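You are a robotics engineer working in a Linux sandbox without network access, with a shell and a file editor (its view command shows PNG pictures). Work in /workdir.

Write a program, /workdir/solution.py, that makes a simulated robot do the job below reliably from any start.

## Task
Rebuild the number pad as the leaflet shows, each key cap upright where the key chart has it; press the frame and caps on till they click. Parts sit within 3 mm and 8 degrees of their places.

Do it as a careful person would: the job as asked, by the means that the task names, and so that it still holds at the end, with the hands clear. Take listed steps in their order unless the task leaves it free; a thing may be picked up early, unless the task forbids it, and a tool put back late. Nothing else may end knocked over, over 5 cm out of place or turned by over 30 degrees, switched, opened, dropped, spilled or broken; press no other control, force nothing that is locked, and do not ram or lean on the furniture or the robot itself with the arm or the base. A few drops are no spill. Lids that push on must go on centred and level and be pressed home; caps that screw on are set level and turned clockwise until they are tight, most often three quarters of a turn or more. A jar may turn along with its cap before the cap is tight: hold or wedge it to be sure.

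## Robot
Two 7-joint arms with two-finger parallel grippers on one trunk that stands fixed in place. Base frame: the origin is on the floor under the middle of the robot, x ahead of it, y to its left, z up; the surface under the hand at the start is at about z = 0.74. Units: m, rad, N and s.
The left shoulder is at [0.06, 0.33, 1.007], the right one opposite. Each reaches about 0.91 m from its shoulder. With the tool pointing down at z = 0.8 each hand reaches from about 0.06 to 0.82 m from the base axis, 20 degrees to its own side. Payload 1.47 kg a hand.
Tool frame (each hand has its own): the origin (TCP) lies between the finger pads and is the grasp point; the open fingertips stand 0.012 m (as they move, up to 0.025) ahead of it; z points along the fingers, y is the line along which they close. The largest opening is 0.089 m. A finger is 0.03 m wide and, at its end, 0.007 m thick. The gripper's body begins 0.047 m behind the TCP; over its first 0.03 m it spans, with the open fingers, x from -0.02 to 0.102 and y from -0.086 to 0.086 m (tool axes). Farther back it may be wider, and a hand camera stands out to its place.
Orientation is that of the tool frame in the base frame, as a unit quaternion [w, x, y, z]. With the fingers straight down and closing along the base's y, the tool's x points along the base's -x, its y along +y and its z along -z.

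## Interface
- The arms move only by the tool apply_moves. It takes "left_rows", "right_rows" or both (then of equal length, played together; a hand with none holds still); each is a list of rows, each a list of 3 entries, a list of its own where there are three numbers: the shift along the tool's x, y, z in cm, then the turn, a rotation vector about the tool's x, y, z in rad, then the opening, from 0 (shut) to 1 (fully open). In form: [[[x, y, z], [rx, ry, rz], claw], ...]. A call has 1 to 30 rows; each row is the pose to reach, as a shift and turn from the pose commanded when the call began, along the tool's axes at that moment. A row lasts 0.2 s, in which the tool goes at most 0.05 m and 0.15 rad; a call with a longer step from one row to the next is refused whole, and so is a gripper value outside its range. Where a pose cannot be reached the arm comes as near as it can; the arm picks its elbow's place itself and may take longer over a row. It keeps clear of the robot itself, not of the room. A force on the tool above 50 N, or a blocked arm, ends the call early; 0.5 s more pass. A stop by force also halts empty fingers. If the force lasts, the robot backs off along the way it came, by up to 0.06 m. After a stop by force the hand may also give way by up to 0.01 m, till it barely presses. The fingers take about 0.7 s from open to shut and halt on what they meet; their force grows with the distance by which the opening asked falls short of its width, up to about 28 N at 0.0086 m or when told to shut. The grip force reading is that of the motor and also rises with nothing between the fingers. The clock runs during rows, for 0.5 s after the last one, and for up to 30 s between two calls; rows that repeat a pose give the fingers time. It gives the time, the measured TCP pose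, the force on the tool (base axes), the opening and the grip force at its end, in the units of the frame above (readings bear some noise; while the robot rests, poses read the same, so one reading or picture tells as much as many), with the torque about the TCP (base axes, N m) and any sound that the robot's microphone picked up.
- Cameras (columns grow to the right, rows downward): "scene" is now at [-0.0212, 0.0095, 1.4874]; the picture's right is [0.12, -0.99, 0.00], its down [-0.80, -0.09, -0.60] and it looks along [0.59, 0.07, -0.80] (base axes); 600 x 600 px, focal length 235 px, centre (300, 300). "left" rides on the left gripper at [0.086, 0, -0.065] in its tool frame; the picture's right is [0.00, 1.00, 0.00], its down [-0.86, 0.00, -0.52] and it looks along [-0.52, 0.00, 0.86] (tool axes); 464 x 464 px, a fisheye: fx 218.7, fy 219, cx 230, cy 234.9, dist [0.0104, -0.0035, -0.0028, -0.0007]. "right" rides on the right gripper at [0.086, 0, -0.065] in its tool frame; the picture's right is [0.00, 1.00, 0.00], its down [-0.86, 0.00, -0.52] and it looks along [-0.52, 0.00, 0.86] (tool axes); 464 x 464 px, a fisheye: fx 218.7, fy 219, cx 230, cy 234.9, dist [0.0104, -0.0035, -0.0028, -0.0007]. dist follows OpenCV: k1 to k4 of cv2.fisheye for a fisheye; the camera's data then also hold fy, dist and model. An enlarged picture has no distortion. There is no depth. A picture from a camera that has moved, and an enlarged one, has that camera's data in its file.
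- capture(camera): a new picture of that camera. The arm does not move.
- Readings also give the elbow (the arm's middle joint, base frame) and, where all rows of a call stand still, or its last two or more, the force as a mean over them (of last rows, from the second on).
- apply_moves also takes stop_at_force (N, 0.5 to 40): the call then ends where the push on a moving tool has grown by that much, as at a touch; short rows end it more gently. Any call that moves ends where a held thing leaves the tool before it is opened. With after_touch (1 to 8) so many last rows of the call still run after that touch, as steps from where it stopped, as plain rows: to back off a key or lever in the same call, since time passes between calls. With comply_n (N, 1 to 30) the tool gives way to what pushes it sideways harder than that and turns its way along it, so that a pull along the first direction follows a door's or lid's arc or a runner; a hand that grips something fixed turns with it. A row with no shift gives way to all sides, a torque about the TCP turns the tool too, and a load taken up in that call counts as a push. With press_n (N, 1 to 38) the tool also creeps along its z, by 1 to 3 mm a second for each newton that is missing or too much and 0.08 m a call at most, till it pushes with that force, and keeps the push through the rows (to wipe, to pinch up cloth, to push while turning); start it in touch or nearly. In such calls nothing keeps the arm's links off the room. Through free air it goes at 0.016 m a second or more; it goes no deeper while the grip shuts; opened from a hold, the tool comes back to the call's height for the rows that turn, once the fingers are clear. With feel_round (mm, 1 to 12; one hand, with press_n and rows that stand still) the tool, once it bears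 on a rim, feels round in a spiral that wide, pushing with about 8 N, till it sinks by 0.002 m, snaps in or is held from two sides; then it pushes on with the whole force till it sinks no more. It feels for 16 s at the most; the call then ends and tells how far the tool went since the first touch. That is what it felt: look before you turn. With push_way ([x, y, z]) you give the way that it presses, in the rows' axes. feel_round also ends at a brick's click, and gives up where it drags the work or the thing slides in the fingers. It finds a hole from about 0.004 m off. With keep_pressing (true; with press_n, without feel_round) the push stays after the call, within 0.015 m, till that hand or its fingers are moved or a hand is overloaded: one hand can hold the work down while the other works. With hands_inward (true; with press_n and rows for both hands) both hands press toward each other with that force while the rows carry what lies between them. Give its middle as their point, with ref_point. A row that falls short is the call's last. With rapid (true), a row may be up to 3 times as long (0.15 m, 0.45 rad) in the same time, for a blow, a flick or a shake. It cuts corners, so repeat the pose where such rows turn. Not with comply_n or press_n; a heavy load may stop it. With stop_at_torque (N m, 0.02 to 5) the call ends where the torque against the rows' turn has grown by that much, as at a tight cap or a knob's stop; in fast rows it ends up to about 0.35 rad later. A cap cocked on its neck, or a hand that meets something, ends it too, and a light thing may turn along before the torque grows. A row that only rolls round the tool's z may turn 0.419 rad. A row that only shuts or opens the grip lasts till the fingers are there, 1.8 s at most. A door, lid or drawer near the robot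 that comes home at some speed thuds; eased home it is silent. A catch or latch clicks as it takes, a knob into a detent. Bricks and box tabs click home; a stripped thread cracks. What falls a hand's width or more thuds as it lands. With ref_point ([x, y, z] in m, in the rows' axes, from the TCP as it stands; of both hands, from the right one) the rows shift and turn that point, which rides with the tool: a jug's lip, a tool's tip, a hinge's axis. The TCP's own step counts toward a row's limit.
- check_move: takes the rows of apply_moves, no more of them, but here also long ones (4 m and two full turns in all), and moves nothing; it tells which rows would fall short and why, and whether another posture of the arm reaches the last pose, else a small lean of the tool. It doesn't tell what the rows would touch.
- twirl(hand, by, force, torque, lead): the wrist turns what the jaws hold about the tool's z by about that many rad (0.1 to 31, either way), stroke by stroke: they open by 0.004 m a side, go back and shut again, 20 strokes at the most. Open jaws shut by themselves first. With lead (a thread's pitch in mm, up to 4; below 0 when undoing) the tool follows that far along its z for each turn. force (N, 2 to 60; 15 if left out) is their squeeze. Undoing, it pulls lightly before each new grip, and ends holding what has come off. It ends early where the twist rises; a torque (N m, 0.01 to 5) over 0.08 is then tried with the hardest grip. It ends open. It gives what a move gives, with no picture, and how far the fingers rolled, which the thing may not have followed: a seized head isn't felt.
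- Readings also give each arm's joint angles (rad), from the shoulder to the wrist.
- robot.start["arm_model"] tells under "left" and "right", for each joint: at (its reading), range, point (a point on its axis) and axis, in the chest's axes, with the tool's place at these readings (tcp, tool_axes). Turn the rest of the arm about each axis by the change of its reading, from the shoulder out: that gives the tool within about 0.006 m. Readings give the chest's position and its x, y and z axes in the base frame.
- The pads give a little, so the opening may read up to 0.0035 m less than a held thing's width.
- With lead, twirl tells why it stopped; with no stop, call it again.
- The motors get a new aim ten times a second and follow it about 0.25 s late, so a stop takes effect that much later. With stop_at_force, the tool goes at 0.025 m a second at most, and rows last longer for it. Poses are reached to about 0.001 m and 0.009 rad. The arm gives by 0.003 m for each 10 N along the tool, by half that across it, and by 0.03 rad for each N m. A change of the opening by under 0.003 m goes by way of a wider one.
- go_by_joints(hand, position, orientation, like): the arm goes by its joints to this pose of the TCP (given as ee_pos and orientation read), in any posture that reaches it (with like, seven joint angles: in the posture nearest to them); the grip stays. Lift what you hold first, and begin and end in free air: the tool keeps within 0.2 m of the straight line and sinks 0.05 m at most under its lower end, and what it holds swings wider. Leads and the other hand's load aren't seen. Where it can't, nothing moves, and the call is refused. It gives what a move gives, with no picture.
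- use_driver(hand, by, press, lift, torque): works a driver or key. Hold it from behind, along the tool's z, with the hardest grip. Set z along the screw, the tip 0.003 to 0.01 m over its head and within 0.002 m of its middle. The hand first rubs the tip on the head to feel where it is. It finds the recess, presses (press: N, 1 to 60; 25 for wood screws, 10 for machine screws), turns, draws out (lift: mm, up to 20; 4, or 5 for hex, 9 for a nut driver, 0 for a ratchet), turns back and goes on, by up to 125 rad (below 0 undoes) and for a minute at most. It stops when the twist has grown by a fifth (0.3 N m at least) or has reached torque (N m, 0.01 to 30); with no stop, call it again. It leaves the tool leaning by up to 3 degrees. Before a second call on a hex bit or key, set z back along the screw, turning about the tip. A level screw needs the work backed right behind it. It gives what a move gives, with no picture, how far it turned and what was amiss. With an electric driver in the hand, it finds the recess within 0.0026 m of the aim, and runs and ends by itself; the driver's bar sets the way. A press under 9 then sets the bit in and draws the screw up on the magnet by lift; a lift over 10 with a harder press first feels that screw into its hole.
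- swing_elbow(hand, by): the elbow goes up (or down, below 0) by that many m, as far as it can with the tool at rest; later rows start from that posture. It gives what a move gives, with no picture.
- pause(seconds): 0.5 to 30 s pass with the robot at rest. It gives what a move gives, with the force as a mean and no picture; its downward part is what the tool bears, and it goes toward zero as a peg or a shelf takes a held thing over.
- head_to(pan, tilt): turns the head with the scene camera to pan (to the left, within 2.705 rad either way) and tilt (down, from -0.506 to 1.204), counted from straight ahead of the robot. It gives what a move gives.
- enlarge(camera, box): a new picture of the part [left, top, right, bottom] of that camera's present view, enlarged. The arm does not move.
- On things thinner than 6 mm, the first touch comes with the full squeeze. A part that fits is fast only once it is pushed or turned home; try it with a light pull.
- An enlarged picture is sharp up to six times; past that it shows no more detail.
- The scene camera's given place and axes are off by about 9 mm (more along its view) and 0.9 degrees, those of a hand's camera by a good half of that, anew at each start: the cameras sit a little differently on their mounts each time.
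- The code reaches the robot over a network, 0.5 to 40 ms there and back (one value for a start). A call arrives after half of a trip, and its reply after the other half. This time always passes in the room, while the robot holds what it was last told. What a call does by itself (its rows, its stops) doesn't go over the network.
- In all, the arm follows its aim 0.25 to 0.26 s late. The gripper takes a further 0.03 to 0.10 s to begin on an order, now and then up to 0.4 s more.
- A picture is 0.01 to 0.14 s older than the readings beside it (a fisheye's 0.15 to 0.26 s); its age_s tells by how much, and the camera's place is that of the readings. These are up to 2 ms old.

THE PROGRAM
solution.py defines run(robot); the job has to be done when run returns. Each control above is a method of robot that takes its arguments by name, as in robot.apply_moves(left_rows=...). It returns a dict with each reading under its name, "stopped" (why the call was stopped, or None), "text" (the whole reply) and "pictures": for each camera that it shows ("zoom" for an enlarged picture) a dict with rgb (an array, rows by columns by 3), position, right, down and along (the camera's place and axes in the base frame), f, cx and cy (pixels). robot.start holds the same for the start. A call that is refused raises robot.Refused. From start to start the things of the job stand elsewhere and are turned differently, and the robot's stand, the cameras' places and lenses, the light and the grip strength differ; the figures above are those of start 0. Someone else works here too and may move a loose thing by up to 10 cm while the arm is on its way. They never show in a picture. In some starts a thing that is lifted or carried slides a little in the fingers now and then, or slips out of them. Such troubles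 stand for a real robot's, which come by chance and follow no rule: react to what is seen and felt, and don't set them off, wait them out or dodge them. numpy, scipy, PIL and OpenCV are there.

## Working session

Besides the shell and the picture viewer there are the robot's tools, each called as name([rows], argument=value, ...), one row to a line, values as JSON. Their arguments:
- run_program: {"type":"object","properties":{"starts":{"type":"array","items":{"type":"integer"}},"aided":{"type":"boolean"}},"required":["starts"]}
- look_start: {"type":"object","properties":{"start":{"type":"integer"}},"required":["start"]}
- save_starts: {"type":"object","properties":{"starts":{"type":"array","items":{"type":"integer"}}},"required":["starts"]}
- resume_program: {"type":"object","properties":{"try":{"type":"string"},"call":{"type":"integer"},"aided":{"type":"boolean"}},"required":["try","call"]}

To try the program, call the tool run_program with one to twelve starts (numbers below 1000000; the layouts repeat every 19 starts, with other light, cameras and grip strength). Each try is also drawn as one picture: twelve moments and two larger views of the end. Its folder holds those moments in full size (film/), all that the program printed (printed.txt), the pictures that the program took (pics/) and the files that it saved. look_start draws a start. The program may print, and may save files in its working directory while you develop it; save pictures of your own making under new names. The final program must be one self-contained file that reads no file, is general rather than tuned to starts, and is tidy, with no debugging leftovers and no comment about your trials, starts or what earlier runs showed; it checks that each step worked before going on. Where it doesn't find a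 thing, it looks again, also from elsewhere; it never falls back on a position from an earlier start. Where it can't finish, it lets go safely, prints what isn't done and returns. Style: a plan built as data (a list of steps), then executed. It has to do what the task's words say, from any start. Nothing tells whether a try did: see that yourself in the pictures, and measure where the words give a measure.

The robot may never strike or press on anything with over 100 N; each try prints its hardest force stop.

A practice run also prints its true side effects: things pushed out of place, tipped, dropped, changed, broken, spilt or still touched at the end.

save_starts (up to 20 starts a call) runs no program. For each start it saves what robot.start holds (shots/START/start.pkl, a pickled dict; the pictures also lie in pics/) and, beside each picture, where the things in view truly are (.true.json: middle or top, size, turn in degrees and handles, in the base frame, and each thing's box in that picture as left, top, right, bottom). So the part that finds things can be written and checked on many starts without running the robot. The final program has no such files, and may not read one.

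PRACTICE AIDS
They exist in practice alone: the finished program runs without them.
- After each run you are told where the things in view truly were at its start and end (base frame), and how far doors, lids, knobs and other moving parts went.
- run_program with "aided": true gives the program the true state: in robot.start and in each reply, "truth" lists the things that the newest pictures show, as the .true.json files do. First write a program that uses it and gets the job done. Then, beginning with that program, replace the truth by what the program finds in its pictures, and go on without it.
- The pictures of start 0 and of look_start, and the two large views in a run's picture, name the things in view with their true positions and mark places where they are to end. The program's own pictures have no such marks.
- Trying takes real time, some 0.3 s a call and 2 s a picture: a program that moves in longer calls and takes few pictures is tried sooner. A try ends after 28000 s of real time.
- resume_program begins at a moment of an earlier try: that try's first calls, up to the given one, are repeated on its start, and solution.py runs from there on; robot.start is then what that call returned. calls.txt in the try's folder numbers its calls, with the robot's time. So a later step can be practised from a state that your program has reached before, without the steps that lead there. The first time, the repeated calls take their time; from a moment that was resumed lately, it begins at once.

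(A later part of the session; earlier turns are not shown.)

```bash
cd /workdir && cat dev/p5.py dev/p6.py
```

```text
# ------------------------------------------------------------------------------------------- bench

CELL = 2.5 * MM
CORNER = np.array([0.31, -0.52, 0.0])  # of the mapped part of the bench
CELLS = np.array([256, 416])
TALL, LOW = 0.30, 0.04  # heights allowed for the leaflets and walls, and for other things lying about


class Bench:
    """What is known of the bench: where the parts lie, and what else is in the way."""

    def __init__(self, shapes=SHAPES):
        self.shapes = dict(shapes)  # the case's shape grows as parts are fitted to it
        self.places = {}
        self.seen_free = np.zeros(CELLS[::-1], bool)
        self.room = np.full((1, 1, 1), 1.0)

    @staticmethod
    def covered(view):
        """The cells in which this view shows something other than the mat, or nothing."""
        grid = np.stack(np.meshgrid(*map(np.arange, CELLS), [0]), -1)[:, :, 0] * CELL + CORNER
        red, green, blue = np.log(np.maximum(view.colours(grid), 0) + 8).transpose(2, 0, 1)
        near = norm(grid[..., :2] - view.camera[:2, 3] + [0.08, 0], axis=2) < 0.2
        hues = np.stack([green - red, green - blue], -1)
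        mat = np.nanmedian(hues[near], axis=0)
        return ~(np.abs(hues - mat) < [0.17, 0.22]).all(2)

    def outlines(self, view, names):
        """The cells that these parts hide in the view."""
        mask, eye = np.zeros(CELLS[::-1], np.uint8), view.camera[:3, 3]
        for name in names:
            for block in self.shapes[name].blocks:
                points = mapped(self.places[name], corners(widened(block, 3 * MM)))
                flat = eye + (points - eye) * eye[2] / (eye[2] - points[:, 2:])
                cv2.fillConvexPoly(mask, cv2.convexHull(np.round((flat - CORNER)[:, :2] / CELL).astype(np.int32)), 1)
        return mask > 0

    @staticmethod
    def blobs(mask):
        """Middle and reach of each patch of the mask that could be a cap or a few of them."""
        labels, _ = ndimage.label(ndimage.binary_opening(mask, np.ones((4, 4))))
        patches = [np.argwhere(labels == label)[:, ::-1] * CELL + CORNER[:2] for label in range(1, labels.max() + 1)]
        spans = [norm(patch - patch.mean(0), axis=1).max() for patch in patches]
        return [(patch.mean(0), span) for patch, span in zip(patches, spans) if 7 * MM < span < 0.055]

    @staticmethod
    def wipe(mask, spot, span):
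        rows, columns = np.indices(mask.shape)
        mask[np.hypot(columns * CELL + CORNER[0] - spot[0], rows * CELL + CORNER[1] - spot[1]) < span + CELL] = False

    def map_room(self):
        """Works out the distance to the nearest foreign thing for the space above the bench.

        Whatever runs out of the map at the back or the sides is tall, and leans back if it faces the robot.
        """
        things = ndimage.binary_opening(~self.seen_free, np.ones((4, 4)))
        broad, _ = ndimage.label(ndimage.binary_opening(things, np.ones((10, 10))))
        tall = np.isin(broad, np.setdiff1d(np.r_[broad[0], broad[-1], broad[:, -25:].ravel()], [0]))
        depth = np.cumsum(np.maximum.accumulate(tall, axis=1), axis=1) * CELL
        things &= ndimage.binary_dilation(ndimage.binary_opening(things, np.ones((7, 7))), iterations=3)
        heights = np.where(depth > 0, np.minimum(3.7 * depth, TALL), things * LOW)
        self.heights = heights = ndimage.maximum_filter(heights, (2, 2))[::2, ::2].T
        levels = np.arange(0, TALL + 0.06, 2 * CELL)
        self.room = ndimage.distance_transform_edt(levels >= heights[..., None]) * 2 * CELL - CELL

    def room_at(self, points):
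        cells = np.clip(np.round((points - CORNER) / (2 * CELL)).astype(int), 0, np.array(self.room.shape) - 1)
        return self.room[tuple(cells.T)].min()

    def clearance(self, points, *besides):
        """How near the points come to a part other than those named; foreign things count as 4 mm nearer."""
        nearest = self.room_at(points) - 4 * MM
        points = points[points[:, 2] < 0.08]
        for name, place in self.places.items():
            if name not in besides and len(points):
                nearest = min(nearest, distance_to(points, place, self.shapes[name].bounds))
        return nearest


# ------------------------------------------------------------------------------------------- grips

Grip = namedtuple("Grip", "tool width opening rank final")  # final: it also suits fitting the part to the pad
Pick = namedtuple("Pick", "cost hand grip")
KEYS = list(STEMS)
ALONG, ACROSS = (0, np.pi), (np.pi / 2, -np.pi / 2)  # the fingers close along the part's y, or along its x
LOOK, LIFT = 0.085, 0.035  # how far above a part the hand stands to look at it, and to carry it


def grip_at(x, y, low, yaw, width, play, rank, lean=0.0, final=True):
    """A grip in the part's frame, in mm: the fingertips come down to low, leaning about their line of closing."""
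    axes = turn(0, 0, yaw) @ DOWN @ turn(0, lean, 0)
    shift = min(10, 25 * abs(lean))  # leaning fingers hold with their lower corner
    tips = np.array([x, y, low + (15 - shift) * abs(np.sin(lean))]) + np.sign(axes[2, 0]) * shift * axes[:, 0]
    tool = pose(tips * MM - tip_length(width * MM) * axes[:, 2], axes)
    return Grip(tool, width * MM, min((width + play) * MM, OPEN), rank + 4 * abs(lean), final and not lean)


@lru_cache
def grips(name):
    """The ways to hold a part."""
    leans = [0.15, -0.15, 0.3, -0.3, 0.45, -0.45, 0.6, -0.6, 0.75, -0.75]
    if name in KEYS:
        # The fingers keep off the cap's left neighbour, and in the top row above the NUM block.
        shifts = (5, 7) if any(name in row[1:] for row in CHART) else (0, -5, 5)
        low, width = (8, 16.5) if name in CHART[0] else (2, 18)
        sides = [(yaw, 18) for yaw in ALONG] + [(yaw, SHAPES[name].size[0] / MM) for yaw in ACROSS]
        return ([grip_at(x, 0, low, yaw, width, 18 - width + play, order / 4 + (play < 12))
                 for order, x in enumerate(shifts) for yaw in ALONG for play in (12, 7)]
                + [grip_at(x * np.cos(yaw), x * np.sin(yaw), 2, yaw, width, play, bool(x) + (play < 12), lean, False)
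                   for yaw, width in sides for play in (12, 7)
                   for x in (0, 7, -7) for lean in [0, *leans[:2 if x else None]]])
    low, width, spots = {"case": (2, 86, (0, 10, -10)), "board": (1, 59, (0, 20, -20, 40, -40)),
                         "frame": (3, 86.2, (0, 20, -20, 40, -40))}[name]
    found = [grip_at(0, y, low, yaw, width, 11, abs(y) / 20, lean) for y in spots for yaw in ACROSS for lean in [0, *leans[:6]]]
    if name == "frame":
        found += [grip_at(0, 81, 15, yaw, 54, 12, 2.5, lean) for yaw in ACROSS for lean in [0, *leans[:6]]]
    return found


class Planner:
    """Chooses hands, grips, free spots and ways from what is known of the bench."""

    def __init__(self, bench, hands):
        self.bench, self.hands = bench, hands
        self.failures = Counter()  # by hand and grip

    def room_for(self, hand, tool, opening, heights, *besides, spare=4 * MM):
        """The clearance of the hand on its way down to that pose from these heights; negative if it can't go there."""
        stops = [backed(tool, height) for height in heights]
        if not all(hand.reaches(stop, spare) for stop in (stops[0], stops[-1])):
            return -1.0
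        points = gripper_skin(round(opening, 3))
        if mapped(tool, points[points[:, 2] < -0.02])[:, 2].min() < 8 * MM:
            return -1.0
        return min(self.bench.clearance(mapped(stop, points), *besides) for stop in stops)

    def room_to_pick(self, hand, name, grip, place):
        return self.room_for(hand, place @ grip.tool, grip.opening, (0, 0.012, 0.035, LOOK), name)

    def room_to_fit(self, hand, name, grip, case, spare=4 * MM):
        seat = case @ pose(SEATS[name])
        return self.room_for(hand, seat @ grip.tool, grip.opening, (0, LIFT), "case", name, spare=spare)

    def picks(self, name, place, final):
        """The ways to take the part from that place, best first; if final, those that can also fit it."""
        ranked = []
        for hand, grip in itertools.product(self.hands, grips(name)):
            if final and not grip.final:
                continue
            room = self.room_to_pick(hand, name, grip, place)
            if final and room > 0:
                room = min(room, self.room_to_fit(hand, name, grip, self.bench.places["case"]))
            if room > 1.5 * MM:
                cost = (grip.rank + 15 * MM / room + 25 * max(0, hand.stretch(place @ grip.tool) - 0.58)
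                        + 0.5 * hand.resting + self.failures[hand, id(grip)])
                ranked.append(Pick(cost, hand, grip))
        return sorted(ranked, key=lambda pick: pick.cost)

    def handy(self, name, place):
        """Whether the part would be easy to take from there and fit."""
        return any(pick.cost < 2.5 for pick in self.picks(name, place, final=True))

    def workable(self, case, names, spare):
        """Whether all these parts could be fitted with the case lying there."""
        return all(any(self.room_to_fit(hand, name, grip, case, spare) > 4 * MM
                       for grip in grips(name) if grip.final and grip.rank < 1 for hand in self.hands) for name in names)

    def free_spots(self, name, near, *besides):
        """Places for the part with a margin round it, nearest first."""
        grid = np.stack(np.meshgrid(np.arange(0.38, 0.72, 0.01), np.arange(-0.32, 0.33, 0.01)), -1).reshape(-1, 2)
        for spot in grid[np.argsort(norm(grid - near[:2, 3], axis=1))]:
            place = lying(*spot, heading(near[:, 0]))
            room = self.bench.clearance(mapped(place, self.bench.shapes[name].skin), name, *besides)
            if room > (0.027 if name in KEYS else 0.018):
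                yield place

    def spot_for(self, name, near, hand, grip, suits):
        """The nearest free spot that suits and where this hand can set the part down with this grip; or None."""
        return next((spot for spot in self.free_spots(name, near)
                     if self.room_to_pick(hand, name, grip, spot) > 5 * MM and suits(spot)), None)

    def way(self, hand, goal):
        """Postures to go through to the goal: the lowest way that keeps clear of everything."""
        last, points = hand.posture(goal), hand.skin()
        if last is None:
            raise Trouble(f"a pose is out of the {hand.side} arm's reach")

        def clearance(joints):
            return min(self.bench.clearance(body := mapped(hand.forward(joints)[0], points)), body[:, 2].min())

        def above(tool, joints, level, inward):
            found = hand.posture(hand.within_reach(raised(tool, max(0, level - tool[2, 3])), inward * (tool[0, 3] > 0.5)))
            return found if found is None else np.r_[found[:6], np.clip(joints[6] + wrap(found[6] - joints[6]), -3, 3)]

        need = min(0.014, clearance(hand.joints), clearance(last)) - 3 * MM
        for level, inward in [(0, 0), (0.09, 0), (0.12, 0), (0.17, 0), (0.17, 0.1), (0.26, 0.1), (0.37, 0), (0.37, 0.15)]:
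            stops = [hand.joints, above(hand.tool, hand.joints, level, inward), above(goal, last, level, inward), last]
            way = None if any(stop is None for stop in stops) else self.hops(hand, stops)
            if way is not None and all(
                    clearance(joints) > need for one, other in zip([hand.joints] + way, way)
                    for joints in np.linspace(one, other, 3 + int(np.abs(other - one) @ [25, 25, 20, 20, 10, 10, 6]))):
                return way
        raise Trouble(f"there is no clear way for the {hand.side} hand")

    @staticmethod
    def hops(hand, stops):
        """Cuts the legs between the postures so short that the joints keep the tool near the straight line."""
        way = []
        for one, other in zip(stops, stops[1:]):
            start, end = hand.forward(one)[0], hand.forward(other)[0]
            if apart(start, end)[0] < 4 * MM and abs(one[6] - other[6]) < 0.05 and apart(start, end)[1] < 0.05:
                continue
            between = tool_way(start, end, 0.14 if min(start[2, 3], end[2, 3]) < 0.14 else 0.35, np.inf)
            for tool, roll in zip(between, np.linspace(one[6], other[6], len(between) + 1)[1:]):
                joints = hand.posture(tool)
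                if joints is None:
                    return None
                way.append(np.r_[joints[:6], roll])
        return way[:-1] + [stops[-1]]
```

```bash
cd /workdir && cat dev/p7.py
```

```text
# --------------------------------------------------------------------------------------------- job

PARTS = ["board", "frame", *KEYS]  # in the leaflet's order
STATIONS = [("left", 0.6, 0.2), ("left", 0.6, -0.02), ("right", 0.6, -0.2),  # these three show the whole bench
            ("right", 0.5, 0.03), ("right", 0.5, -0.26), ("left", 0.5, 0.28), ("left", 0.66, 0.1)]
PLATE_ONLY = Shape(17.7, (96, 198), SHAPES["case"].boxes, [PLATE])
Fitting = namedtuple("Fitting", "approach force spots")  # height to line up at, push, and where fingertips may press
FITTINGS = {"board": Fitting(0.012, 5, [(0, -0.075)]), "frame": Fitting(0.021, 16, [(0, 0.081), (0, -0.083)]),
            **{key: Fitting(0.015, 6, [(0.005 * any(key in row[1:] for row in CHART), 0)]) for key in KEYS}}


class Job:
    def __init__(self, robot):
        self.robot = robot
        self.hands = {side: Hand(robot, side) for side in ("left", "right")}
        self.bench = Bench()
        self.planner = Planner(self.bench, list(self.hands.values()))
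        self.wanted = []  # what a survey has to find
        self.carried = None  # name, grip and former place of the part in a hand

    # ---- moving

    def get_ready(self):
        """Swings the elbows inward; the right arm, next to the wall, goes by way of the middle."""
        left, right = self.hands.values()
        for hand in (left, right):
            if hand is right and not right.resting:
                right.hop(tool_at(0.43, -0.02, 0.34, 0, 0, np.pi + 0.7), np.array([0, 0.02, 0.7, 1.7, 0, 1.43, 0]))
            hand.hop(hand.rest, hand.posture(hand.rest))

    def travel(self, hand, goal):
        """Takes the hand through free air to the goal, with the other one out of the way."""
        for other in self.hands.values():
            if other is not hand and not other.resting and goal is not hand.rest:
                self.travel(other, other.rest)
        distance, angle = apart(hand.tool, goal)
        if distance < 0.02 and angle < 0.2:
            return hand.go(goal)
        *way, last = self.planner.way(hand, goal)
        for joints in way:
            hand.hop(hand.forward(joints)[0], joints)
        hand.hop(goal, last)

    def clear_hands(self):
        for hand in self.hands.values():
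            if not hand.resting:
                self.travel(hand, hand.rest)

    # ---- looking

    def picture_of(self, hand, shape, place, margin):
        return hand.photograph(mapped(place, corners(widened(shape.bounds, margin))))

    def survey(self, names=None):
        """Looks over the bench from above till all these parts are found, and maps what else is on it."""
        self.wanted = self.wanted if names is None else list(names)
        bench = Bench(self.bench.shapes)
        for count, (side, x, y) in enumerate(STATIONS):
            if count >= 3 and set(self.wanted) <= set(bench.places):
                break
            hand = self.hands[side]
            tool = tool_at(0, 0, 0, -0.25 * hand.sign, 0, hand.sign * np.pi / 2)
            self.travel(hand, pose([x, y, 0.4] - mapped(tool, hand.mount[:3, 3]), tool[:3, :3]))
            hand.set_fingers(OPEN)
            self.scan(hand, bench, hand.photograph(corners(box(600, 450, 0, 0)) + [0.61, y + 0.025 * hand.sign, 0]))
        bench.map_room()
        bench.places = {**self.bench.places, **bench.places} if (missing := set(self.wanted) - set(bench.places)) else bench.places
        self.bench = self.planner.bench = bench
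        if missing:
            raise Trouble(f"nothing is seen of {', '.join(sorted(missing))}")

    def scan(self, hand, bench, view):
        """Takes a closer look at everything in the view that could be a part not found yet."""
        for name in [name for name in self.wanted if name not in KEYS and name not in bench.places]:
            shape = {name: bench.shapes[name]}
            rough = search(view, shape, lying(*view.camera[:2, 3], 0), 0.33, ALL_ROUND, 4 * MM)[0]
            if rough.score > 0.3:
                close = self.picture_of(hand, shape[name], rough.place, 0.035)
                freedom = ANYHOW if hand.mount is hand.given_mount else ON_BENCH
                match = recognise(close, shape, rough.place, 0.035, np.r_[NEARLY, NEARLY + np.pi], freedom, hand.screens())
                if match:
                    bench.places[name] = lying(*match.place[:2, 3], heading(match.place[:, 0]))
        covered, caps = bench.covered(view), {name: SHAPES[name] for name in self.wanted if name in KEYS}
        for _ in range(3):
            known = len(bench.places)
            for spot, span in bench.blobs(covered & ~bench.outlines(view, bench.places)):
                if set(caps) <= set(bench.places):
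                    break
                close = hand.photograph(corners(box(30, 30, 0, 13)) * [1 + span / 0.015, 1 + span / 0.015, 1] + [*spot, 0])
                match = recognise(close, caps, lying(*spot, 0), max(span - 5 * MM, 0.012), ALL_ROUND)
                if match and match.name not in bench.places:
                    bench.places[match.name] = match.place
                else:
                    bench.wipe(covered, spot, span)
            if len(bench.places) == known:
                break
        bench.seen_free |= ~bench.covered(view) | bench.outlines(view, bench.places)

    def feel_bench(self, side):
        """Touches a free spot of the bench to learn its height."""
        hand = self.hands[side]
        spot = next((spot for spot in self.planner.free_spots("ENTER", lying(0.4, 0.1 * hand.sign, 0))
                     if self.bench.clearance(spot[None, :3, 3]) > 0.05), None)
        if spot is None:
            raise Trouble("there is no free spot on the bench")
        tool = tool_at(*spot[:2, 3], tip_length(0), 0, 0, hand.sign * np.pi / 2)
        self.travel(hand, raised(tool, 0.1))
        hand.go(raised(tool, 0.02), opening=0)
        if hand.move(raised(tool, -0.02), step=1.5 * MM, stop=3):
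            raise Trouble("the bench is not felt where it should be")
        hand.settle()
        hand.level = hand.reading[2, 3] - tip_length(0)
        hand.aim = hand.tool
        hand.go(raised(tool, 0.1), opening=OPEN)

    def calibrate(self, side):
        """Finds where the camera truly sits on the hand, from four views of the case."""
        hand, case, shape = self.hands[side], self.bench.places["case"], SHAPES["case"]
        inward = unit((hand.shoulder - case[:3, 3]) * [1, 1, 0])
        for shift in np.arange(0, 0.2, 0.01):
            tools = [tool_at(*case[:2, 3] + shift * inward[:2], z, 0, 0, heading(inward) + roll) @ pose((-0.045, 0, 0))
                     for roll, z in ((-2.3, 0.15), (-0.8, 0.19), (0.8, 0.15), (2.3, 0.19))]
            if all(self.planner.room_for(hand, tool, OPEN, (0,)) > 0.03 for tool in tools):
                break
        views, places = [], []
        for tool in tools:
            self.travel(hand, tool)
            views.append(self.picture_of(hand, shape, case, 0.025))
            rough = max((search(views[-1], {"case": shape}, raised(case, height), 0.04, NEARLY, 2 * MM)[0]
                         for height in np.linspace(-0.03, 0.03, 7)), key=lambda match: match.score)
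            places.append(fit(views[-1], shape, rough.place, 5 * MM, ANYHOW, hand.screens())[0])
        for model, reach in ((shape, 3 * MM), (PLATE_ONLY, 1.5 * MM)):
            hand.mount, case, _ = mount_from(hand, views, places)
            places, shares = zip(*(fit(view, model, case, reach, ANYHOW, [(view.tool, gripper_blocks(OPEN))]) for view in views))
        hand.mount, case, miss = mount_from(hand, views, places)
        if miss > 0.9 * MM or min(shares) < 0.7:
            hand.mount = hand.given_mount
            raise Trouble(f"the {side} camera's views of the case don't agree")
        self.bench.places["case"] = case

    def inspect(self, hand, name):
        """Looks at a part from close by. Tells whether it lies about as was thought."""
        thought = self.bench.places[name]
        view = self.picture_of(hand, self.bench.shapes[name], thought, 0.012)
        rivals = [key for key in KEYS if key in self.wanted] if name in KEYS else [name]
        turns = np.add.outer(np.arange(4) * np.pi / 2, NEARLY).ravel() if name in KEYS else NEARLY
        match = recognise(view, {rival: self.bench.shapes[rival] for rival in rivals}, thought, 0.01, turns, screens=hand.screens())
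        if match is None or match.name != name:
            raise Trouble(f"{name} is not where it was")
        self.bench.places[name] = match.place
        distance, angle = apart(thought, match.place)
        return distance < 5 * MM and angle < 0.15

    def check_pad(self, hand):
        """Measures where the case lies, looking past what the hand holds."""
        shape, thought = self.bench.shapes["case"], self.bench.places["case"]
        place, share = fit(self.picture_of(hand, shape, thought, 0.004), shape, thought, 2.5 * MM, screens=hand.screens())
        if share < 0.55:
            raise Trouble("the pad is not where it was")
        self.bench.places["case"] = place

    def check_grip(self, hand):
        """Measures how the part sits in the fingers."""
        view = self.picture_of(hand, hand.held, hand.tool @ hand.grip, 0.008)
        guess = thought = view.tool @ hand.grip
        if hand.held.legend:
            guess = search(view, {"held": hand.held}, thought, 0.008, [0], 0.25 * MM)[0].place
        slack = max(0.7 * MM, apart(guess, thought)[0]) if hand.held.legend else 3 * MM
        place, share = fit(view, hand.held, guess, (1 if hand.held.legend else 4) * MM,
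                           np.array([2 * slack, 2 * slack, slack, 0.04, 0.04, 0.03]), hand.screens()[:1])
        distance, angle = apart(place, view.tool @ inv(self.carried[1].tool))
        if share < 0.5 or angle > 0.15 or distance > 9 * MM:
            raise Trouble(f"{self.carried[0]} sits badly in the fingers")
        hand.grip = inv(view.tool) @ place

    # ---- handling

    def pick_up(self, name, pick, lift=LIFT):
        """Looks at the part once more, grips it and lifts it. Tells whether that worked."""
        _, hand, grip = pick
        self.travel(hand, hand.within_reach(backed(self.bench.places[name] @ grip.tool, LOOK * (1 if name in KEYS else 1.5))))
        if not self.inspect(hand, name):
            return False
        tool = self.bench.places[name] @ grip.tool
        above = backed(tool, self.bench.shapes[name].size[2] + 4 * MM)
        hand.go(backed(above, 0.015), opening=grip.opening)
        hand.align(above)
        if hand.move(tool, step=2.5 * MM, stop=4):
            hand.set_fingers(0)
            if -4.5 * MM < hand.gap - grip.width < 2 * MM:
                self.carried = name, grip, self.bench.places.pop(name)
                hand.held, hand.grip = self.bench.shapes[name], inv(grip.tool)
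                hand.go(backed(tool, lift), step=0.015)
                self.check_hold(hand)
                return True
            hand.set_fingers(grip.opening)
        self.planner.failures[hand, id(grip)] += 1
        hand.go(backed(hand.aim, LOOK))
        return False

    def check_hold(self, hand):
        if hand.gap < self.carried[1].width - 7 * MM:
            raise Trouble(f"{self.carried[0]} has slipped out of the fingers")

    def release(self, hand, play, height):
        hand.set_fingers(hand.gap + play)
        hand.held = hand.grip = self.carried = None
        hand.go(backed(hand.aim, min(height, 0.02)), step=0.01)
        hand.go(backed(hand.aim, max(height - 0.02, 0)))

    def set_down(self, hand, spot, lift=LIFT):
        name, grip, _ = self.carried
        tool = spot @ grip.tool
        self.travel(hand, backed(tool, lift))
        self.check_hold(hand)
        hand.go(backed(tool, 0.008))
        hand.move(raised(tool, -1 * MM), step=1.5 * MM, stop=3)
        self.bench.places[name] = spot
        self.release(hand, 0.01, LOOK)

    def move_aside(self, name, suits):
        """Puts the part on a free spot that suits, unless a closer look changes the picture."""
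        here = self.bench.places[name]
        for pick in self.planner.picks(name, here, final=False)[:8]:
            spot = self.planner.spot_for(name, here, pick.hand, pick.grip, suits)
            if spot is not None:
                lift = 0.01 if name == "case" else LIFT
                if self.pick_up(name, pick, lift):
                    self.set_down(pick.hand, spot, lift)
                return
        raise Trouble(f"no hand can get at {name} where it lies")

    def bring_case_near(self):
        """Moves the case a little nearer if the hands could not stand upright over all of it."""
        left = [name for name in PARTS if name in self.wanted]
        for _ in range(8):
            if self.planner.workable(self.bench.places["case"], left, 3 * MM):
                return
            goal = next((spot for spot in self.planner.free_spots("case", self.bench.places["case"], *KEYS)
                         if self.planner.workable(spot, left, 10 * MM)), None)
            if goal is None:
                break

            def gap(name, place):
                return distance_to(mapped(place, SHAPES[name].skin), goal, SHAPES["case"].bounds)

            cap = next((key for key in KEYS if key in left and gap(key, self.bench.places[key]) < 0.022), None)
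            if cap:
                self.move_aside(cap, lambda spot: gap(cap, spot) > 0.04)
            else:
                self.move_aside("case", lambda spot: self.planner.workable(spot, left, 8 * MM))
        raise Trouble("the case cannot be brought within reach")

    def fetch(self, name):
        """Takes the part in a grip with which it can be fitted, if need be by way of a handier spot."""
        for _ in range(6):
            picks = self.planner.picks(name, self.bench.places[name], final=True)
            if not picks:
                self.move_aside(name, lambda spot: self.planner.handy(name, spot))
            elif self.pick_up(name, picks[0]):
                return picks[0].hand
        raise Trouble(f"{name} could not be gripped")

    def seat(self, name):
        return self.bench.places["case"] @ pose(SEATS[name])

    def insert(self, hand, name):
        """Lowers the held part onto its seat. Tells whether it went home."""
        fitting, hover = FITTINGS[name], raised(self.seat(name) @ inv(hand.grip), LIFT)
        if name not in KEYS:  # a large part hides the case, so the hand looks from beside it first
            sides = [hover @ pose((0, side, -0.02)) for side in (-0.1, 0.1)]
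            sides = [side for side in sides if self.planner.room_for(hand, side, hand.gap, (0,)) > 0.015]
            if sides:
                self.travel(hand, min(sides, key=lambda side: apart(side, hand.tool)[0]))
                self.check_pad(hand)
        for _ in range(3):
            self.travel(hand, hover)
            self.check_hold(hand)
            self.check_grip(hand)
            if name in KEYS:
                self.check_pad(hand)
            tool, clicks = self.seat(name) @ inv(hand.grip), hand.clicks
            hand.align(raised(tool, fitting.approach))
            hand.move(raised(tool, -3 * MM), step=1.5 * MM, stop=fitting.force)
            hand.settle()
            short = hand.tool[2, 3] - tool[2, 3]
            if short < (6.5 if name in CHART[0] else 3) * MM:
                return hand.clicks > clicks or name == "board"
            hand.go(raised(hand.aim, 0.02), step=0.01)
        raise Trouble(f"{name} does not go onto its seat")

    def press(self, hand, name):
        """Presses the part home with the shut fingertips, listening for the click."""
        clicks, roll = hand.clicks, tool_numbers(hand.tool)[5]
        for spot in FITTINGS[name].spots:
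            top = max(high[2] for low, high in SHAPES[name].blocks if (low[:2] <= spot).all() and (spot <= high[:2]).all())
            tool = tool_at(*mapped(self.seat(name), np.r_[spot, top + tip_length(0)]), 0, 0, roll)
            self.travel(hand, raised(tool, 0.03))
            hand.go(raised(tool, 0.02), opening=0)
            hand.align(raised(tool, 0.009))
            hand.move(raised(tool, -3 * MM), step=1.5 * MM, stop=FITTINGS[name].force + 2)
            hand.go(raised(hand.aim, 0.04), step=0.02)
        return hand.clicks > clicks

    def sits_home(self, hand, name):
        """Whether the part is seen on its seat."""
        seat, shape = self.seat(name), SHAPES[name]
        view = self.picture_of(hand, shape, seat, 0.008)
        screens = hand.screens() + [(self.bench.places["case"], self.bench.shapes["case"].blocks)] * (name not in KEYS)
        if name in KEYS:
            match = recognise(view, {key: SHAPES[key] for key in KEYS}, seat, 0.005, np.arange(4) * np.pi / 2, screens=screens)
            place = match.place if match and match.name == name else None
        else:
            place, share = fit(view, shape, seat, 3 * MM, screens=screens)
            place = place if share > 0.55 else None
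        return place is not None and apart(place, seat)[0] < 1.5 * MM and apart(place, seat)[1] < 0.07

    def install(self, name):
        """Fetches a part, fits it to the pad and makes sure that it is home."""
        self.bring_case_near()
        hand = self.fetch(name)
        home = self.insert(hand, name)
        self.release(hand, 5 * MM if name in KEYS else 9 * MM, 0.03)
        for _ in range(3):
            home = home or self.press(hand, name)
            self.travel(hand, hand.within_reach(raised(hand.aim, self.seat(name)[2, 3] + 0.1 - hand.aim[2, 3])))
            if self.sits_home(hand, name):
                self.bench.shapes["case"] = self.bench.shapes["case"].carrying(SHAPES[name], SEATS[name])
                self.wanted.remove(name)
                return
            home = False
        raise Trouble(f"{name} does not sit home")

    def recover(self):
        """Draws the hands back, sets down what they hold and takes stock of the bench afresh."""
        for hand in self.hands.values():
            hand.settled = False
            hand.settle()
            hand.aim = hand.tool
            if hand.held and hand.gap < self.carried[1].width - 7 * MM:
                hand.held = hand.grip = self.carried = None
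            if hand.tool[2, 3] < 0.1:
                hand.move(backed(hand.aim, 0.1 - hand.tool[2, 3]), step=0.015)
            if hand.held:
                name, grip, former = self.carried
                spot = self.planner.spot_for(name, former, hand, grip, lambda spot: True)
                self.set_down(hand, former if spot is None else spot)
        if self.wanted:
            self.survey()


# -------------------------------------------------------------------------------------------- plan

Step = namedtuple("Step", "aim action arguments")
PLAN = [
    Step("bring the arms into their working postures", Job.get_ready, ()),
    Step("find the case", Job.survey, (["case"],)),
    *(step for side in ("right", "left") for step in (
        Step(f"feel the bench with the {side} hand", Job.feel_bench, (side,)),
        Step(f"calibrate the {side} camera", Job.calibrate, (side,)))),
    Step("find all parts", Job.survey, (["case", *PARTS],)),
    Step("set the switch board on the case's pegs", Job.install, ("board",)),
    Step("press the frame on", Job.install, ("frame",)),
    *(Step(f"press on the cap {key}", Job.install, (key,)) for key in KEYS),
    Step("take the hands clear", Job.clear_hands, ()),
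]
ATTEMPTS = 6


def carry_out(job, step):
    """Does one step, taking stock and trying again after each trouble. Tells whether it got done."""
    for attempt in range(ATTEMPTS):
        try:
            if attempt:
                job.recover()
            step.action(job, *step.arguments)
            return True
        except (Trouble, job.robot.Refused) as trouble:
            print(f"Trouble while trying to {step.aim}: {trouble}.")
    return False


def run(robot):
    job = Job(robot)
    for index, step in enumerate(PLAN):
        if not carry_out(job, step):
            job.wanted = []
            carry_out(job, Step("let go", Job.recover, ()))
            carry_out(job, PLAN[-1])
            print("Not done:", "; ".join(step.aim for step in PLAN[index:-1] or PLAN[index:]) + ".")
            return
    print("The number pad is rebuilt.")
```

```bash
cd /workdir && cat dev/dbg.py; cat dev/off.py; ls; ls runs
```

```text
# ---- development wrappers
import pickle,time,traceback,builtins
np.set_printoptions(precision=1,suppress=True,linewidth=200)
T0=time.time(); CLOCK=[0,0]; DUMP=[]
def log(*a): open('log.txt','a').write(f'{CLOCK[0]:6.1f} #{CLOCK[1]} '+' '.join(map(str,a))+'\n')
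def print(*a): log('PRINT',*a); builtins.print(*a)
def six(M): return np.r_[M[:3,3]*1000,np.degrees(turn_of(M))]
class Spy:
    def __init__(s,r): s.r=r; s.start=r.start; s.Refused=r.Refused
    def __getattr__(s,n):
        def call(**k):
            CLOCK[1]+=1; o=getattr(s.r,n)(**k); CLOCK[0]=o.get('time',CLOCK[0])
            h=[l for l in o['text'].splitlines() if l.startswith('heard')]
            if o.get('stopped') or h: log('   ',n,'STOP' if o.get('stopped') else '',str(o.get('stopped') or '')[:110],h)
            return o
        return call
def spy(cls,name,after=None,before=None):
    f=getattr(cls,name)
    def g(*a,**k):
        if before: before(*a,**k)
        r=f(*a,**k)
        if after: after(r,*a,**k)
        return r
    setattr(cls,name,g)
def dumpview(v): return dict(side=v.hand.side,gap=v.gap,rgb=v.rgb.astype(np.uint8),focus=v.focus,centre=v.centre,reading=v.reading,level=v.hand.level,mount=v.hand.mount,call=CLOCK[1])
_fit=fit; LAST=[None]
def fit(view,shape,guess,reach,freedom=ON_BENCH,screens=()):
    r=_fit(view,shape,guess,reach,freedom,screens); LAST[0]=(r[1],six(inv(guess)@r[0]),view.grain(guess)*1000); return r
_rec=recognise
def recognise(view,shapes,guess,*a,**k):
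    m=_rec(view,shapes,guess,*a,**k); log('    rec',list(shapes)[:2],guess[:2,3]*1000,m and (m.name,round(float(m.score),2),six(inv(guess)@m.place)),'grain %.2f'%(view.grain(guess)*1000)); return m
_mf=mount_from
def mount_from(h,*a):
    r=_mf(h,*a); log('    mount',h.side,six(inv(h.given_mount)@r[0]),'miss %.2f'%(r[2]*1000)); return r
JOB=[None]
def photo(v,h,pts):
    j=JOB[0]; DUMP.append(dict(dumpview(v),who=[f.name for f in traceback.extract_stack() if f.name in vars(Job) ][-3:],points=pts,places=dict(j.bench.places),wanted=list(j.wanted),held=j.carried and j.carried[0],grip=h.grip))
spy(Hand,'photograph',after=photo)
spy(Job,'__init__',after=lambda r,j,*a:JOB.__setitem__(0,j))
spy(Job,'check_pad',after=lambda r,j,h:log('  pad share %.2f'%LAST[0][0],LAST[0][1],'grain %.2f'%LAST[0][2]))
spy(Job,'check_grip',after=lambda r,j,h:log('  grip share %.2f'%LAST[0][0],six(j.carried[1].tool@h.grip),'gap %.1f'%(h.gap*1000)))
spy(Job,'sits_home',after=lambda r,j,h,n:log('  home',n,r,LAST[0] and ('%.2f'%LAST[0][0],LAST[0][1])))
spy(Job,'pick_up',before=lambda j,n,p,*a:log('PICK',n,p.hand.side,'cost %.1f rank %.1f'%(p.cost,p.grip.rank),'final' if p.grip.final else 'stage',j.bench.places[n][:2,3]*1000),after=lambda r,j,n,p,*a:log('  picked',r,'gap %.1f'%(p.hand.gap*1000)))
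spy(Job,'set_down',before=lambda j,h,s,*a:log('  set down',s[:2,3]*1000))
spy(Job,'insert',after=lambda r,j,h,n:log('  inserted',n,r,six(inv(j.seat(n))@h.tool@h.grip)))
spy(Job,'press',after=lambda r,j,h,n:log('  pressed',n,r))
spy(Job,'feel_bench',after=lambda r,j,s:None)
spy(Job,'recover',before=lambda j:log('RECOVER'))
spy(Hand,'align',after=lambda r,h,g,*a,**k:norm((h.tool-g)[:3,3])>0.8*MM and log('    align off',(h.tool-g)[:3,3]*1000))
_run=run
def run(robot):
    try: _run(Spy(robot))
    finally:
        log('END real %.0f'%(time.time()-T0),{s:h.level for s,h in JOB[0].hands.items()}); pickle.dump(DUMP,open('views.pkl','wb'))
"""offline helpers: load the layers and the collected data"""
import pickle,glob,sys,time,types
import numpy as np,cv2
np.set_printoptions(precision=4,suppress=True,linewidth=160)
def layers(*names):
    g={'__name__':'sol'}
    for n in names: exec(compile(open(f'/workdir/dev/{n}.py').read(),f'/workdir/dev/{n}.py','exec'),g)
    return g
RUNS=sorted(glob.glob('/workdir/runs/01[56]_start*/data.pkl'),key=lambda p:int(p.split('start')[1].split('/')[0]))
def sid(p): return int(p.split('start')[1].split('/')[0])
def load(g,path):
    d=pickle.load(open(path,'rb'))
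    hands={s:types.SimpleNamespace(side=s,level=d['level'][s],mount=d['mount'][s].copy(),given_mount=d['mount'][s].copy(),held=None,grip=None) for s in d['mount']}
    def view(v):
        o=g['View'].__new__(g['View']); o.hand=hands[v['side']]; o.gap=v['gap']; o.rgb=v['rgb'].astype(np.float32); o.focus=v['focus']; o.centre=v['centre']; o.reading=v['reading']; o.held=None; o.grip=None
        return o
    return types.SimpleNamespace(hands=hands,tiles={s:[view(v) for v in vs] for s,vs in d['tiles'].items()},cal={s:[view(v) for v in vs] for s,vs in d['cal'].items()},caps=[(t,view(v)) for t,v in d['caps']],truth=d['truth'])
def edge_report(g,view,shape,P,reach=1.2e-3,screens=()):
    """signed offsets (mm, outward) of the strongest edge near each model edge point"""
    from scipy import ndimage
    eye=view.camera[:3,3]; e=g['mapped'](np.linalg.inv(P),eye); pts,ac=shape.edges(e)
    seen=~g['hidden'](g['mapped'](P,pts),eye,P,shape.blocks)
    for f,b in screens: seen&=~g['hidden'](g['mapped'](P,pts),eye,f,b)
    pts,ac=pts[seen],ac[seen]; st=np.linspace(-reach,reach,49)
    pr=view.colours(g['mapped'](P,pts[:,None]+ac[:,None]*st[:,None])); sl=np.linalg.norm(ndimage.gaussian_filter1d(pr,1.5,axis=1,order=1),axis=2)
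    ok=np.isfinite(sl).all(1); pts,ac,sl=pts[ok],ac[ok],sl[ok]
    ang=np.degrees(np.arctan2(((e-pts)*ac).sum(1),(e-pts)[:,2]))
    return pts*1000,ac,st[sl.argmax(1)]*1000,sl.max(1),ang
dev
lib0.py
mk.sh
mont.py
pics
pr.sh
runs
shots
solution.py
start0
002_start0
003_start0
004_start0
005_start0
006_start0
007_start0
008_start0
009_start0
010_start0
011_start0
012_start21
012_start3
013_start12
013_start3
013_start4
014_start12
014_start20
014_start21
014_start3
015_start19
015_start20
015_start21
015_start22
016_start23
016_start24
016_start25
016_start26
016_start27
016_start28
016_start29
016_start3
016_start30
016_start31
016_start36
017_start23
017_start28
```

```bash
cd /workdir && ls runs/017_start23; cat runs/017_start23/log.txt | head -150; nproc; free -g
```

```text
calls.txt
film
film.png
log.txt
pics
printed.txt
solution.py
views.pkl
  14.1 #9     rec ['case'] [596.6  -8.1] ('case', 1.87, array([-4.8, -0.6,  6.6, -0.4,  0.3,  0.1])) grain 2.99
  34.7 #25     apply_moves STOP stopped in row 15 (right hand): the force on the tool changed by as much as was asked; the commanded pose now  []
  53.9 #40     mount right [ 0.2  3.1 -4.7 -0.  -0.  -0. ] miss 0.85
  53.9 #40     mount right [ 0.2  3.3 -4.5  0.  -0.  -0. ] miss 0.79
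  53.9 #40     mount right [-0.3  3.  -4.9 -0.1  0.1  0.1] miss 0.46
  67.0 #47     apply_moves STOP stopped in row 15 (left hand): the force on the tool changed by as much as was asked; the commanded pose now l []
  84.6 #62     mount left [-0.9 -7.9  1.6 -0.1 -0.2 -0.1] miss 0.53
  84.6 #62     mount left [-0.9 -8.1  1.6 -0.1 -0.2 -0.1] miss 0.66
  84.6 #62     mount left [-1.1 -7.1  1.2  0.  -0.2 -0.1] miss 0.49
  92.4 #68     rec ['case'] [600.3  -8. ] ('case', 1.87, array([ 3.6, -1.5,  0. ,  0. , -0. ,  0.2])) grain 2.97
  92.4 #69     rec ['board'] [616.3  84. ] ('board', 1.74, array([-2.6, -1.7, -0. , -0. ,  0. , -1. ])) grain 0.78
  92.4 #70     rec ['frame'] [520.5 232.9] ('frame', 1.68, array([ 0.2,  1.8, -0. ,  0. , -0. ,  3. ])) grain 0.77
  92.4 #71     rec ['7', '8'] [ 630.9 -143.6] ('0', 1.12, array([ -1.2,   5.8,   0. ,  -0. ,   0. , 130.5])) grain 0.63
  92.4 #72     rec ['7', '8'] [ 673.4 -122.1] None grain 1.35
  92.4 #73     rec ['7', '8'] [ 571.4 -100.2] ('1', 1.1, array([ 0.6,  6.3, -0. , -0. , -0. , -6.4])) grain 0.66
  92.4 #74     rec ['7', '8'] [474.5 -77.3] ('2', 1.01, array([  1.6,   5.2,   0. ,  -0. ,   0. , 100.7])) grain 1.29
  92.4 #75     rec ['7', '8'] [742.8 -21.4] ('7', 1.11, array([ -2.2,   3.2,   0. ,  -0. ,  -0. , -53.6])) grain 0.67
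  92.4 #76     rec ['7', '8'] [450.    2.5] ('3', 1.12, array([   2.6,    3.8,    0. ,    0. ,    0. , -162.2])) grain 0.62
  92.4 #77     rec ['7', '8'] [625. 145.] ('+', 1.03, array([ -1. ,   1.7,  -0. ,  -0. ,  -0. , 161.3])) grain 0.35
  92.4 #78     rec ['7', '8'] [677.6 207.3] ('4', 1.15, array([ -1.8,   0.7,   0. ,  -0. ,   0. , -74.4])) grain 0.34
  92.4 #79     rec ['7', '8'] [702.2 410.6] None grain 0.38
  92.4 #80     rec ['7', '8'] [369.8 498.3] None grain 0.53
 111.4 #85     rec ['7', '8'] [ 655.1 -292.4] ('6', 1.11, array([ -0.8,   4.2,   0. ,  -0. ,   0. , 139.9])) grain 0.71
 111.4 #86     rec ['7', '8'] [ 481.4 -253.6] ('5', 1.1, array([  1.9,   4.3,   0. ,  -0. ,   0. , 134.2])) grain 0.68
 111.4 #87     rec ['7', '8'] [ 566.5 -216.5] ('DEL', 1.05, array([  0.1,   3.3,  -0. ,  -0. ,  -0. , -24.4])) grain 0.52
 111.4 #88     rec ['7', '8'] [ 451.1 -154.9] ('9', 1.13, array([  2.5,   2.8,   0. ,  -0. ,  -0. , 111.5])) grain 0.50
 111.4 #89     rec ['7', '8'] [ 534.8 -155.2] ('8', 1.15, array([  0.8,   2. ,   0. ,  -0. ,  -0. , -18.6])) grain 0.45
 111.4 #90     rec ['7', '8'] [ 672.3 -117.6] ('ENTER', 1.12, array([ -1.3,   2. ,   0. ,   0. ,  -0. , -99.8])) grain 0.41
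 128.3 #97 PICK board left cost 2.6 rank 0.0 final [614.7  86.6]
 136.8 #103     rec ['board'] [614.7  86.6] ('board', 1.68, array([-0.5, -2.6, -0. ,  0. , -0. , -0.1])) grain 0.46
 144.8 #109   picked True gap 58.8
 147.5 #113   pad share 0.85 [-1.3 -0.5 -0.  -0.   0.  -0.4] grain 1.12
 149.8 #116   grip share 0.95 [ 0.9 -0.6  0.8  0.1  0.9  0.2] gap 58.8
 152.8 #118     apply_moves STOP stopped in row 6 (left hand): the force on the tool changed by as much as was asked; the commanded pose now li []
 156.7 #123   grip share 0.96 [ 1.  -0.8  0.6 -0.1  0.4  0.3] gap 58.8
 159.8 #125     apply_moves STOP stopped in row 7 (left hand): the force on the tool changed by as much as was asked; the commanded pose now li []
 163.7 #130   grip share 0.99 [ 1.  -0.8  0.6 -0.   0.5  0.2] gap 58.8
 166.6 #132     apply_moves STOP stopped in row 6 (left hand): the force on the tool changed by as much as was asked; the commanded pose now li []
 168.9 #134 PRINT Trouble while trying to set the switch board on the case's pegs: board does not go onto its seat.
 168.9 #134 RECOVER
 171.1 #136   set down [540.  90.]
 175.5 #139     apply_moves STOP stopped in row 7 (left hand): the force on the tool changed by as much as was asked; the commanded pose now li []
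 187.0 #151     rec ['case'] [600.2  -7.4] ('case', 1.87, array([ 4.1, -1.4,  0. ,  0. , -0. ,  0.2])) grain 3.00
 187.0 #152     rec ['board'] [540.2  88.6] ('board', 1.75, array([-0.5,  1.8, -0. ,  0. ,  0. , -1.2])) grain 0.80
 187.0 #153     rec ['frame'] [520.4 233.5] ('frame', 1.68, array([ 0.4,  1.8, -0. ,  0. , -0. ,  3. ])) grain 0.77
 187.0 #154     rec ['7', '8'] [ 630.8 -143.7] ('0', 1.12, array([ -1.3,   6.1,   0. ,  -0. ,   0. , 130.5])) grain 0.64
 187.0 #155     rec ['7', '8'] [ 673.2 -122.2] None grain 1.36
 187.0 #156     rec ['7', '8'] [ 571.4 -100.2] ('1', 1.09, array([ 0.4,  6.4,  0. , -0. , -0. , -6.2])) grain 0.67
 187.0 #157     rec ['7', '8'] [473.5 -77.3] ('2', 1.02, array([  2.3,   5.5,   0. ,  -0. ,   0. , 100.1])) grain 1.31
 187.0 #158     rec ['7', '8'] [742.5 -21.5] ('7', 1.1, array([ -2. ,   3.5,   0. ,  -0. ,  -0. , -54.1])) grain 0.67
 187.0 #159     rec ['7', '8'] [450.3   3.3] ('3', 1.12, array([   2.1,    3.3,    0. ,   -0. ,    0. , -162.2])) grain 0.62
 187.0 #160     rec ['7', '8'] [625. 145.] ('+', 1.03, array([ -1. ,   1.9,  -0. ,  -0. ,  -0. , 161.3])) grain 0.36
 187.0 #161     rec ['7', '8'] [677.5 208.4] ('4', 1.16, array([ -1.5,  -0.4,   0. ,  -0. ,   0. , -74.9])) grain 0.34
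 187.0 #162     rec ['7', '8'] [702.1 411.6] None grain 0.38
 187.0 #163     rec ['7', '8'] [366.8 477.6] None grain 0.52
 187.0 #164     rec ['7', '8'] [357.5 507. ] None grain 0.54
 207.9 #169     rec ['7', '8'] [ 655.1 -292.4] ('6', 1.11, array([ -1.2,   4.4,   0. ,  -0. ,  -0. , 139.9])) grain 0.71
 207.9 #170     rec ['7', '8'] [ 481.2 -252.5] ('5', 1.1, array([  1.7,   3.4,   0. ,  -0. ,   0. , 134.4])) grain 0.67
 207.9 #171     rec ['7', '8'] [ 566. -216.] ('DEL', 1.05, array([  0.3,   3. ,  -0. ,  -0. ,  -0. , -24.4])) grain 0.52
 207.9 #172     rec ['7', '8'] [ 450.9 -154.6] ('9', 1.12, array([  2.4,   2.6,   0. ,  -0. ,  -0. , 111.7])) grain 0.50
 207.9 #173     rec ['7', '8'] [ 533.9 -155.2] ('8', 1.15, array([  1.4,   2.1,   0. ,  -0. ,  -0. , -18.6])) grain 0.45
 207.9 #174     rec ['7', '8'] [ 671.8 -117.5] ('ENTER', 1.12, array([ -1.1,   1.8,  -0. ,   0. ,  -0. , -99.8])) grain 0.40
 225.5 #181 PICK board right cost 1.5 rank 0.0 final [542.  89.]
 229.4 #185     rec ['board'] [542.  89.] ('board', 1.7, array([-0.9, -0.5, -0. , -0. , -0. , -0.2])) grain 0.47
 237.7 #191   picked True gap 58.7
 239.8 #194   pad share 1.00 [-1.5 -3.1 -0.  -0.  -0.  -0.3] grain 1.11
 242.1 #197   grip share 0.97 [-0.7  1.2 -0.4  0.2 -0.1 -0.3] gap 58.7
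 246.3 #199     apply_moves STOP stopped in row 10 (right hand): the force on the tool changed by as much as was asked; the commanded pose now  []
 247.3 #200   inserted board True [-0.6  1.4 -0.   0.3 -0.2 -0.1]
 253.0 #207   home board True ('0.95', array([-0.3,  0.7, -0. , -0. ,  0. , -0.1]))
 253.0 #207 PICK frame left cost 1.1 rank 0.0 final [522.1 232.8]
 263.4 #215     rec ['frame'] [522.1 232.8] ('frame', 1.71, array([ 0.1, -0.6, -0. ,  0. ,  0. , -0.1])) grain 0.56
 267.7 #220     align off [ 0.3  0.5 -1.1]
 274.2 #224   picked True gap 86.0
 277.4 #228   pad share 0.99 [ 0.8  0.1 -0.   0.   0.   0.2] grain 1.62
 279.5 #231   grip share 0.95 [ 1.  -0.5 -0.2  0.   0.3  0.2] gap 86.0
 284.4 #233     apply_moves   ['heard: snap']
 285.4 #234   inserted frame True [ 0.3 -0.  -0.1  0.1  0.3  0.1]
 292.3 #241   home frame True ('0.96', array([ 0. , -0.1, -0. ,  0. ,  0. ,  0.1]))
 292.3 #241 PICK 7 right cost 5.9 rank 1.2 stage [740.5 -18. ]
 306.5 #252     rec ['7', '8'] [740.5 -18. ] ('7', 1.16, array([-2.2, -2. , -0. ,  0. ,  0. ,  0.2])) grain 0.16
 314.5 #258   picked True gap 17.6
 314.5 #258   set down [690. 120.]
 326.2 #268 PICK 7 left cost 1.1 rank 0.0 final [690. 120.]
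 341.3 #279     rec ['7', '8'] [690. 120.] ('7', 1.15, array([ 0.4,  1.2, -0. ,  0. , -0. ,  1.2])) grain 0.16
 344.6 #282     align off [-0.2 -0.   0.9]
 349.6 #286   picked True gap 15.8
 351.9 #289   grip share 0.90 [-0.5  1.  -0.2  0.5  0.7 -0.2] gap 15.8
 351.9 #290   pad share 0.91 [ 0.3  0.1  0.   0.  -0.   0.3] grain 1.21
 356.2 #292     apply_moves STOP stopped in row 13 (left hand): the force on the tool changed by as much as was asked; the commanded pose now l []
 357.3 #293   inserted 7 False [ 0.1  0.4  3.7  0.2  0.2 -0. ]
 366.5 #301     apply_moves   ['heard: snap']
 367.4 #302   pressed 7 True
 369.3 #305     rec ['7', '8'] [654.    8.9] ('7', 1.14, array([-0.1,  0.4, -0. ,  0. , -0. ,  0.6])) grain 0.14
 369.3 #305   home 7 True ('1.00', array([-0.1, -0. , -0. ,  0. , -0. ,  0.6]))
 369.3 #305 PICK 8 right cost 1.1 rank 0.0 final [ 535.3 -153. ]
 383.4 #316     rec ['8', '9'] [ 535.3 -153. ] ('8', 1.14, array([-1. ,  0.8, -0. ,  0. , -0. , -0.3])) grain 0.16
 391.5 #322   picked True gap 16.0
 395.5 #326   grip share 0.90 [-0.4  0.7 -0.   0.5  0.8 -0.2] gap 16.0
 395.5 #327   pad share 0.99 [-0.8  0.  -0.   0.   0.  -0.4] grain 1.25
 399.5 #329     apply_moves STOP stopped in row 11 (right hand): the force on the tool changed by as much as was asked; the commanded pose now  []
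 400.5 #330   inserted 8 False [ 0.   0.2  4.2  0.2  0.1 -0.3]
 409.6 #338     apply_moves   ['heard: snap']
 410.7 #339   pressed 8 True
 412.7 #342     rec ['7', '8'] [654.2 -10.3] ('8', 1.14, array([ 0.1, -0. , -0. , -0. , -0. ,  1.5])) grain 0.15
 412.7 #342   home 8 True ('0.94', array([-0.3, -0. , -0. , -0. , -0. ,  1.4]))
 412.7 #342 PICK 9 right cost 0.3 rank 0.0 final [ 453.2 -152. ]
 418.7 #346     rec ['9', '4'] [ 453.2 -152. ] ('9', 1.15, array([ 1.8,  1.5, -0. ,  0. , -0. ,  0.1])) grain 0.16
 427.8 #354   picked True gap 16.2
 433.6 #358   grip share 0.92 [ 1.2  0.6 -0.1 -0.1  0.7  0.1] gap 16.2
 433.6 #359   pad share 0.96 [ 0.   0.2 -0.   0.   0.  -0. ] grain 1.13
 434.8 #360     align off [ 0.4  0.2 -0.7]
 437.5 #361     apply_moves STOP stopped in row 11 (right hand): the force on the tool changed by as much as was asked; the commanded pose now  []
 438.5 #362   inserted 9 False [ 0.   0.   3.9 -0.1 -0.2 -0.1]
 448.3 #371     apply_moves   ['heard: snap']
 449.4 #372   pressed 9 True
 451.4 #375     rec ['7', '8'] [654.4 -30. ] ('9', 1.14, array([-0.1, -0.2, -0. ,  0. ,  0. ,  0.5])) grain 0.15
 451.4 #375   home 9 True ('0.87', array([ 0.2, -0.4,  0. , -0. ,  0. ,  0.9]))
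 451.4 #375 PICK 4 left cost 0.9 rank 0.0 final [676.  208.1]
 465.5 #385     rec ['4', '5'] [676.  208.1] ('4', 1.16, array([ 0.2, -0.1, -0. ,  0. , -0. ,  0.1])) grain 0.15
 472.8 #391   picked True gap 17.3
 476.5 #395   grip share 0.95 [ 0.7  0.9  0.3 -0.9  0.8 -0. ] gap 17.3
 476.5 #396   pad share 0.88 [0.1 0.2 0.  0.  0.  0.6] grain 1.19
 483.9 #401     apply_moves STOP stopped in row 12 (left hand): the force on the tool changed by as much as was asked; the commanded pose now l []
 484.9 #402   inserted 4 False [ 0.3 -0.1  1.   0.1 -0.1  0.1]
 494.4 #410     apply_moves   ['heard: snap']
 495.5 #411   pressed 4 True
 497.4 #414     rec ['7', '8'] [624.8   9.4] ('4', 1.15, array([ 0.1,  1. , -0. , -0. , -0. ,  1.9])) grain 0.14
 497.4 #414   home 4 True ('1.00', array([ 0.1, -0.2, -0. , -0. , -0. ,  1.9]))
 497.4 #414 PICK 5 right cost 0.9 rank 0.0 final [ 482.9 -249.1]
 508.3 #423     rec ['5', '6'] [ 482.9 -249.1] ('5', 1.14, array([ 2.7,  1.1, -0. ,  0. , -0. , -0.8])) grain 0.16
 516.6 #429   picked True gap 17.6
 521.9 #433   grip share 0.98 [ 1.3  1.  -0.5  0.3  1.   0.1] gap 17.6
 521.9 #434   pad share 0.99 [-0.2  0.   0.  -0.   0.  -0.6] grain 0.90
 526.3 #436     apply_moves STOP stopped in row 13 (right hand): the force on the tool changed by as much as was asked; the commanded pose now  []
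 527.3 #437   inserted 5 False [-0.1  0.8  1.6  0.  -0.3  0.1]
 536.7 #447     align off [0.9 0.1 0.1]
 539.1 #448     apply_moves   ['heard: snap']
 540.2 #449   pressed 5 True
 542.0 #452     rec ['7', '8'] [625.  -10.3] ('5', 1.14, array([-0. ,  0.7, -0. , -0. , -0. ,  0.8])) grain 0.15
 542.0 #452   home 5 True ('0.94', array([-0. , -0.1, -0. , -0. , -0. ,  0.8]))
 542.0 #452 PICK 6 right cost 0.3 rank 0.0 final [ 653.9 -288. ]
 546.7 #456     rec ['6', '1'] [ 653.9 -288. ] ('6', 1.16, array([ 2.4,  1.2, -0. ,  0. , -0. , -0.2])) grain 0.16
 554.9 #463   picked True gap 17.8
 559.5 #467   grip share 1.00 [ 1.1  1.  -0.5  0.6  0.7  0.4] gap 17.8
 559.5 #468   pad share 0.97 [ 0.2  0.2 -0.  -0.   0.  -0.1] grain 1.14
 566.4 #473     apply_moves STOP stopped in row 13 (right hand): the force on the tool changed by as much as was asked; the commanded pose now  []
 567.4 #474   inserted 6 False [ 0.   0.3  0.6  0.1  0.  -0.3]
 575.8 #482     apply_moves   ['heard: snap']
 576.7 #483   pressed 6 True
2
               total        used        free      shared  buff/cache   available
Mem:               3           0           3           0           0           3
Swap:              0           0           0
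```

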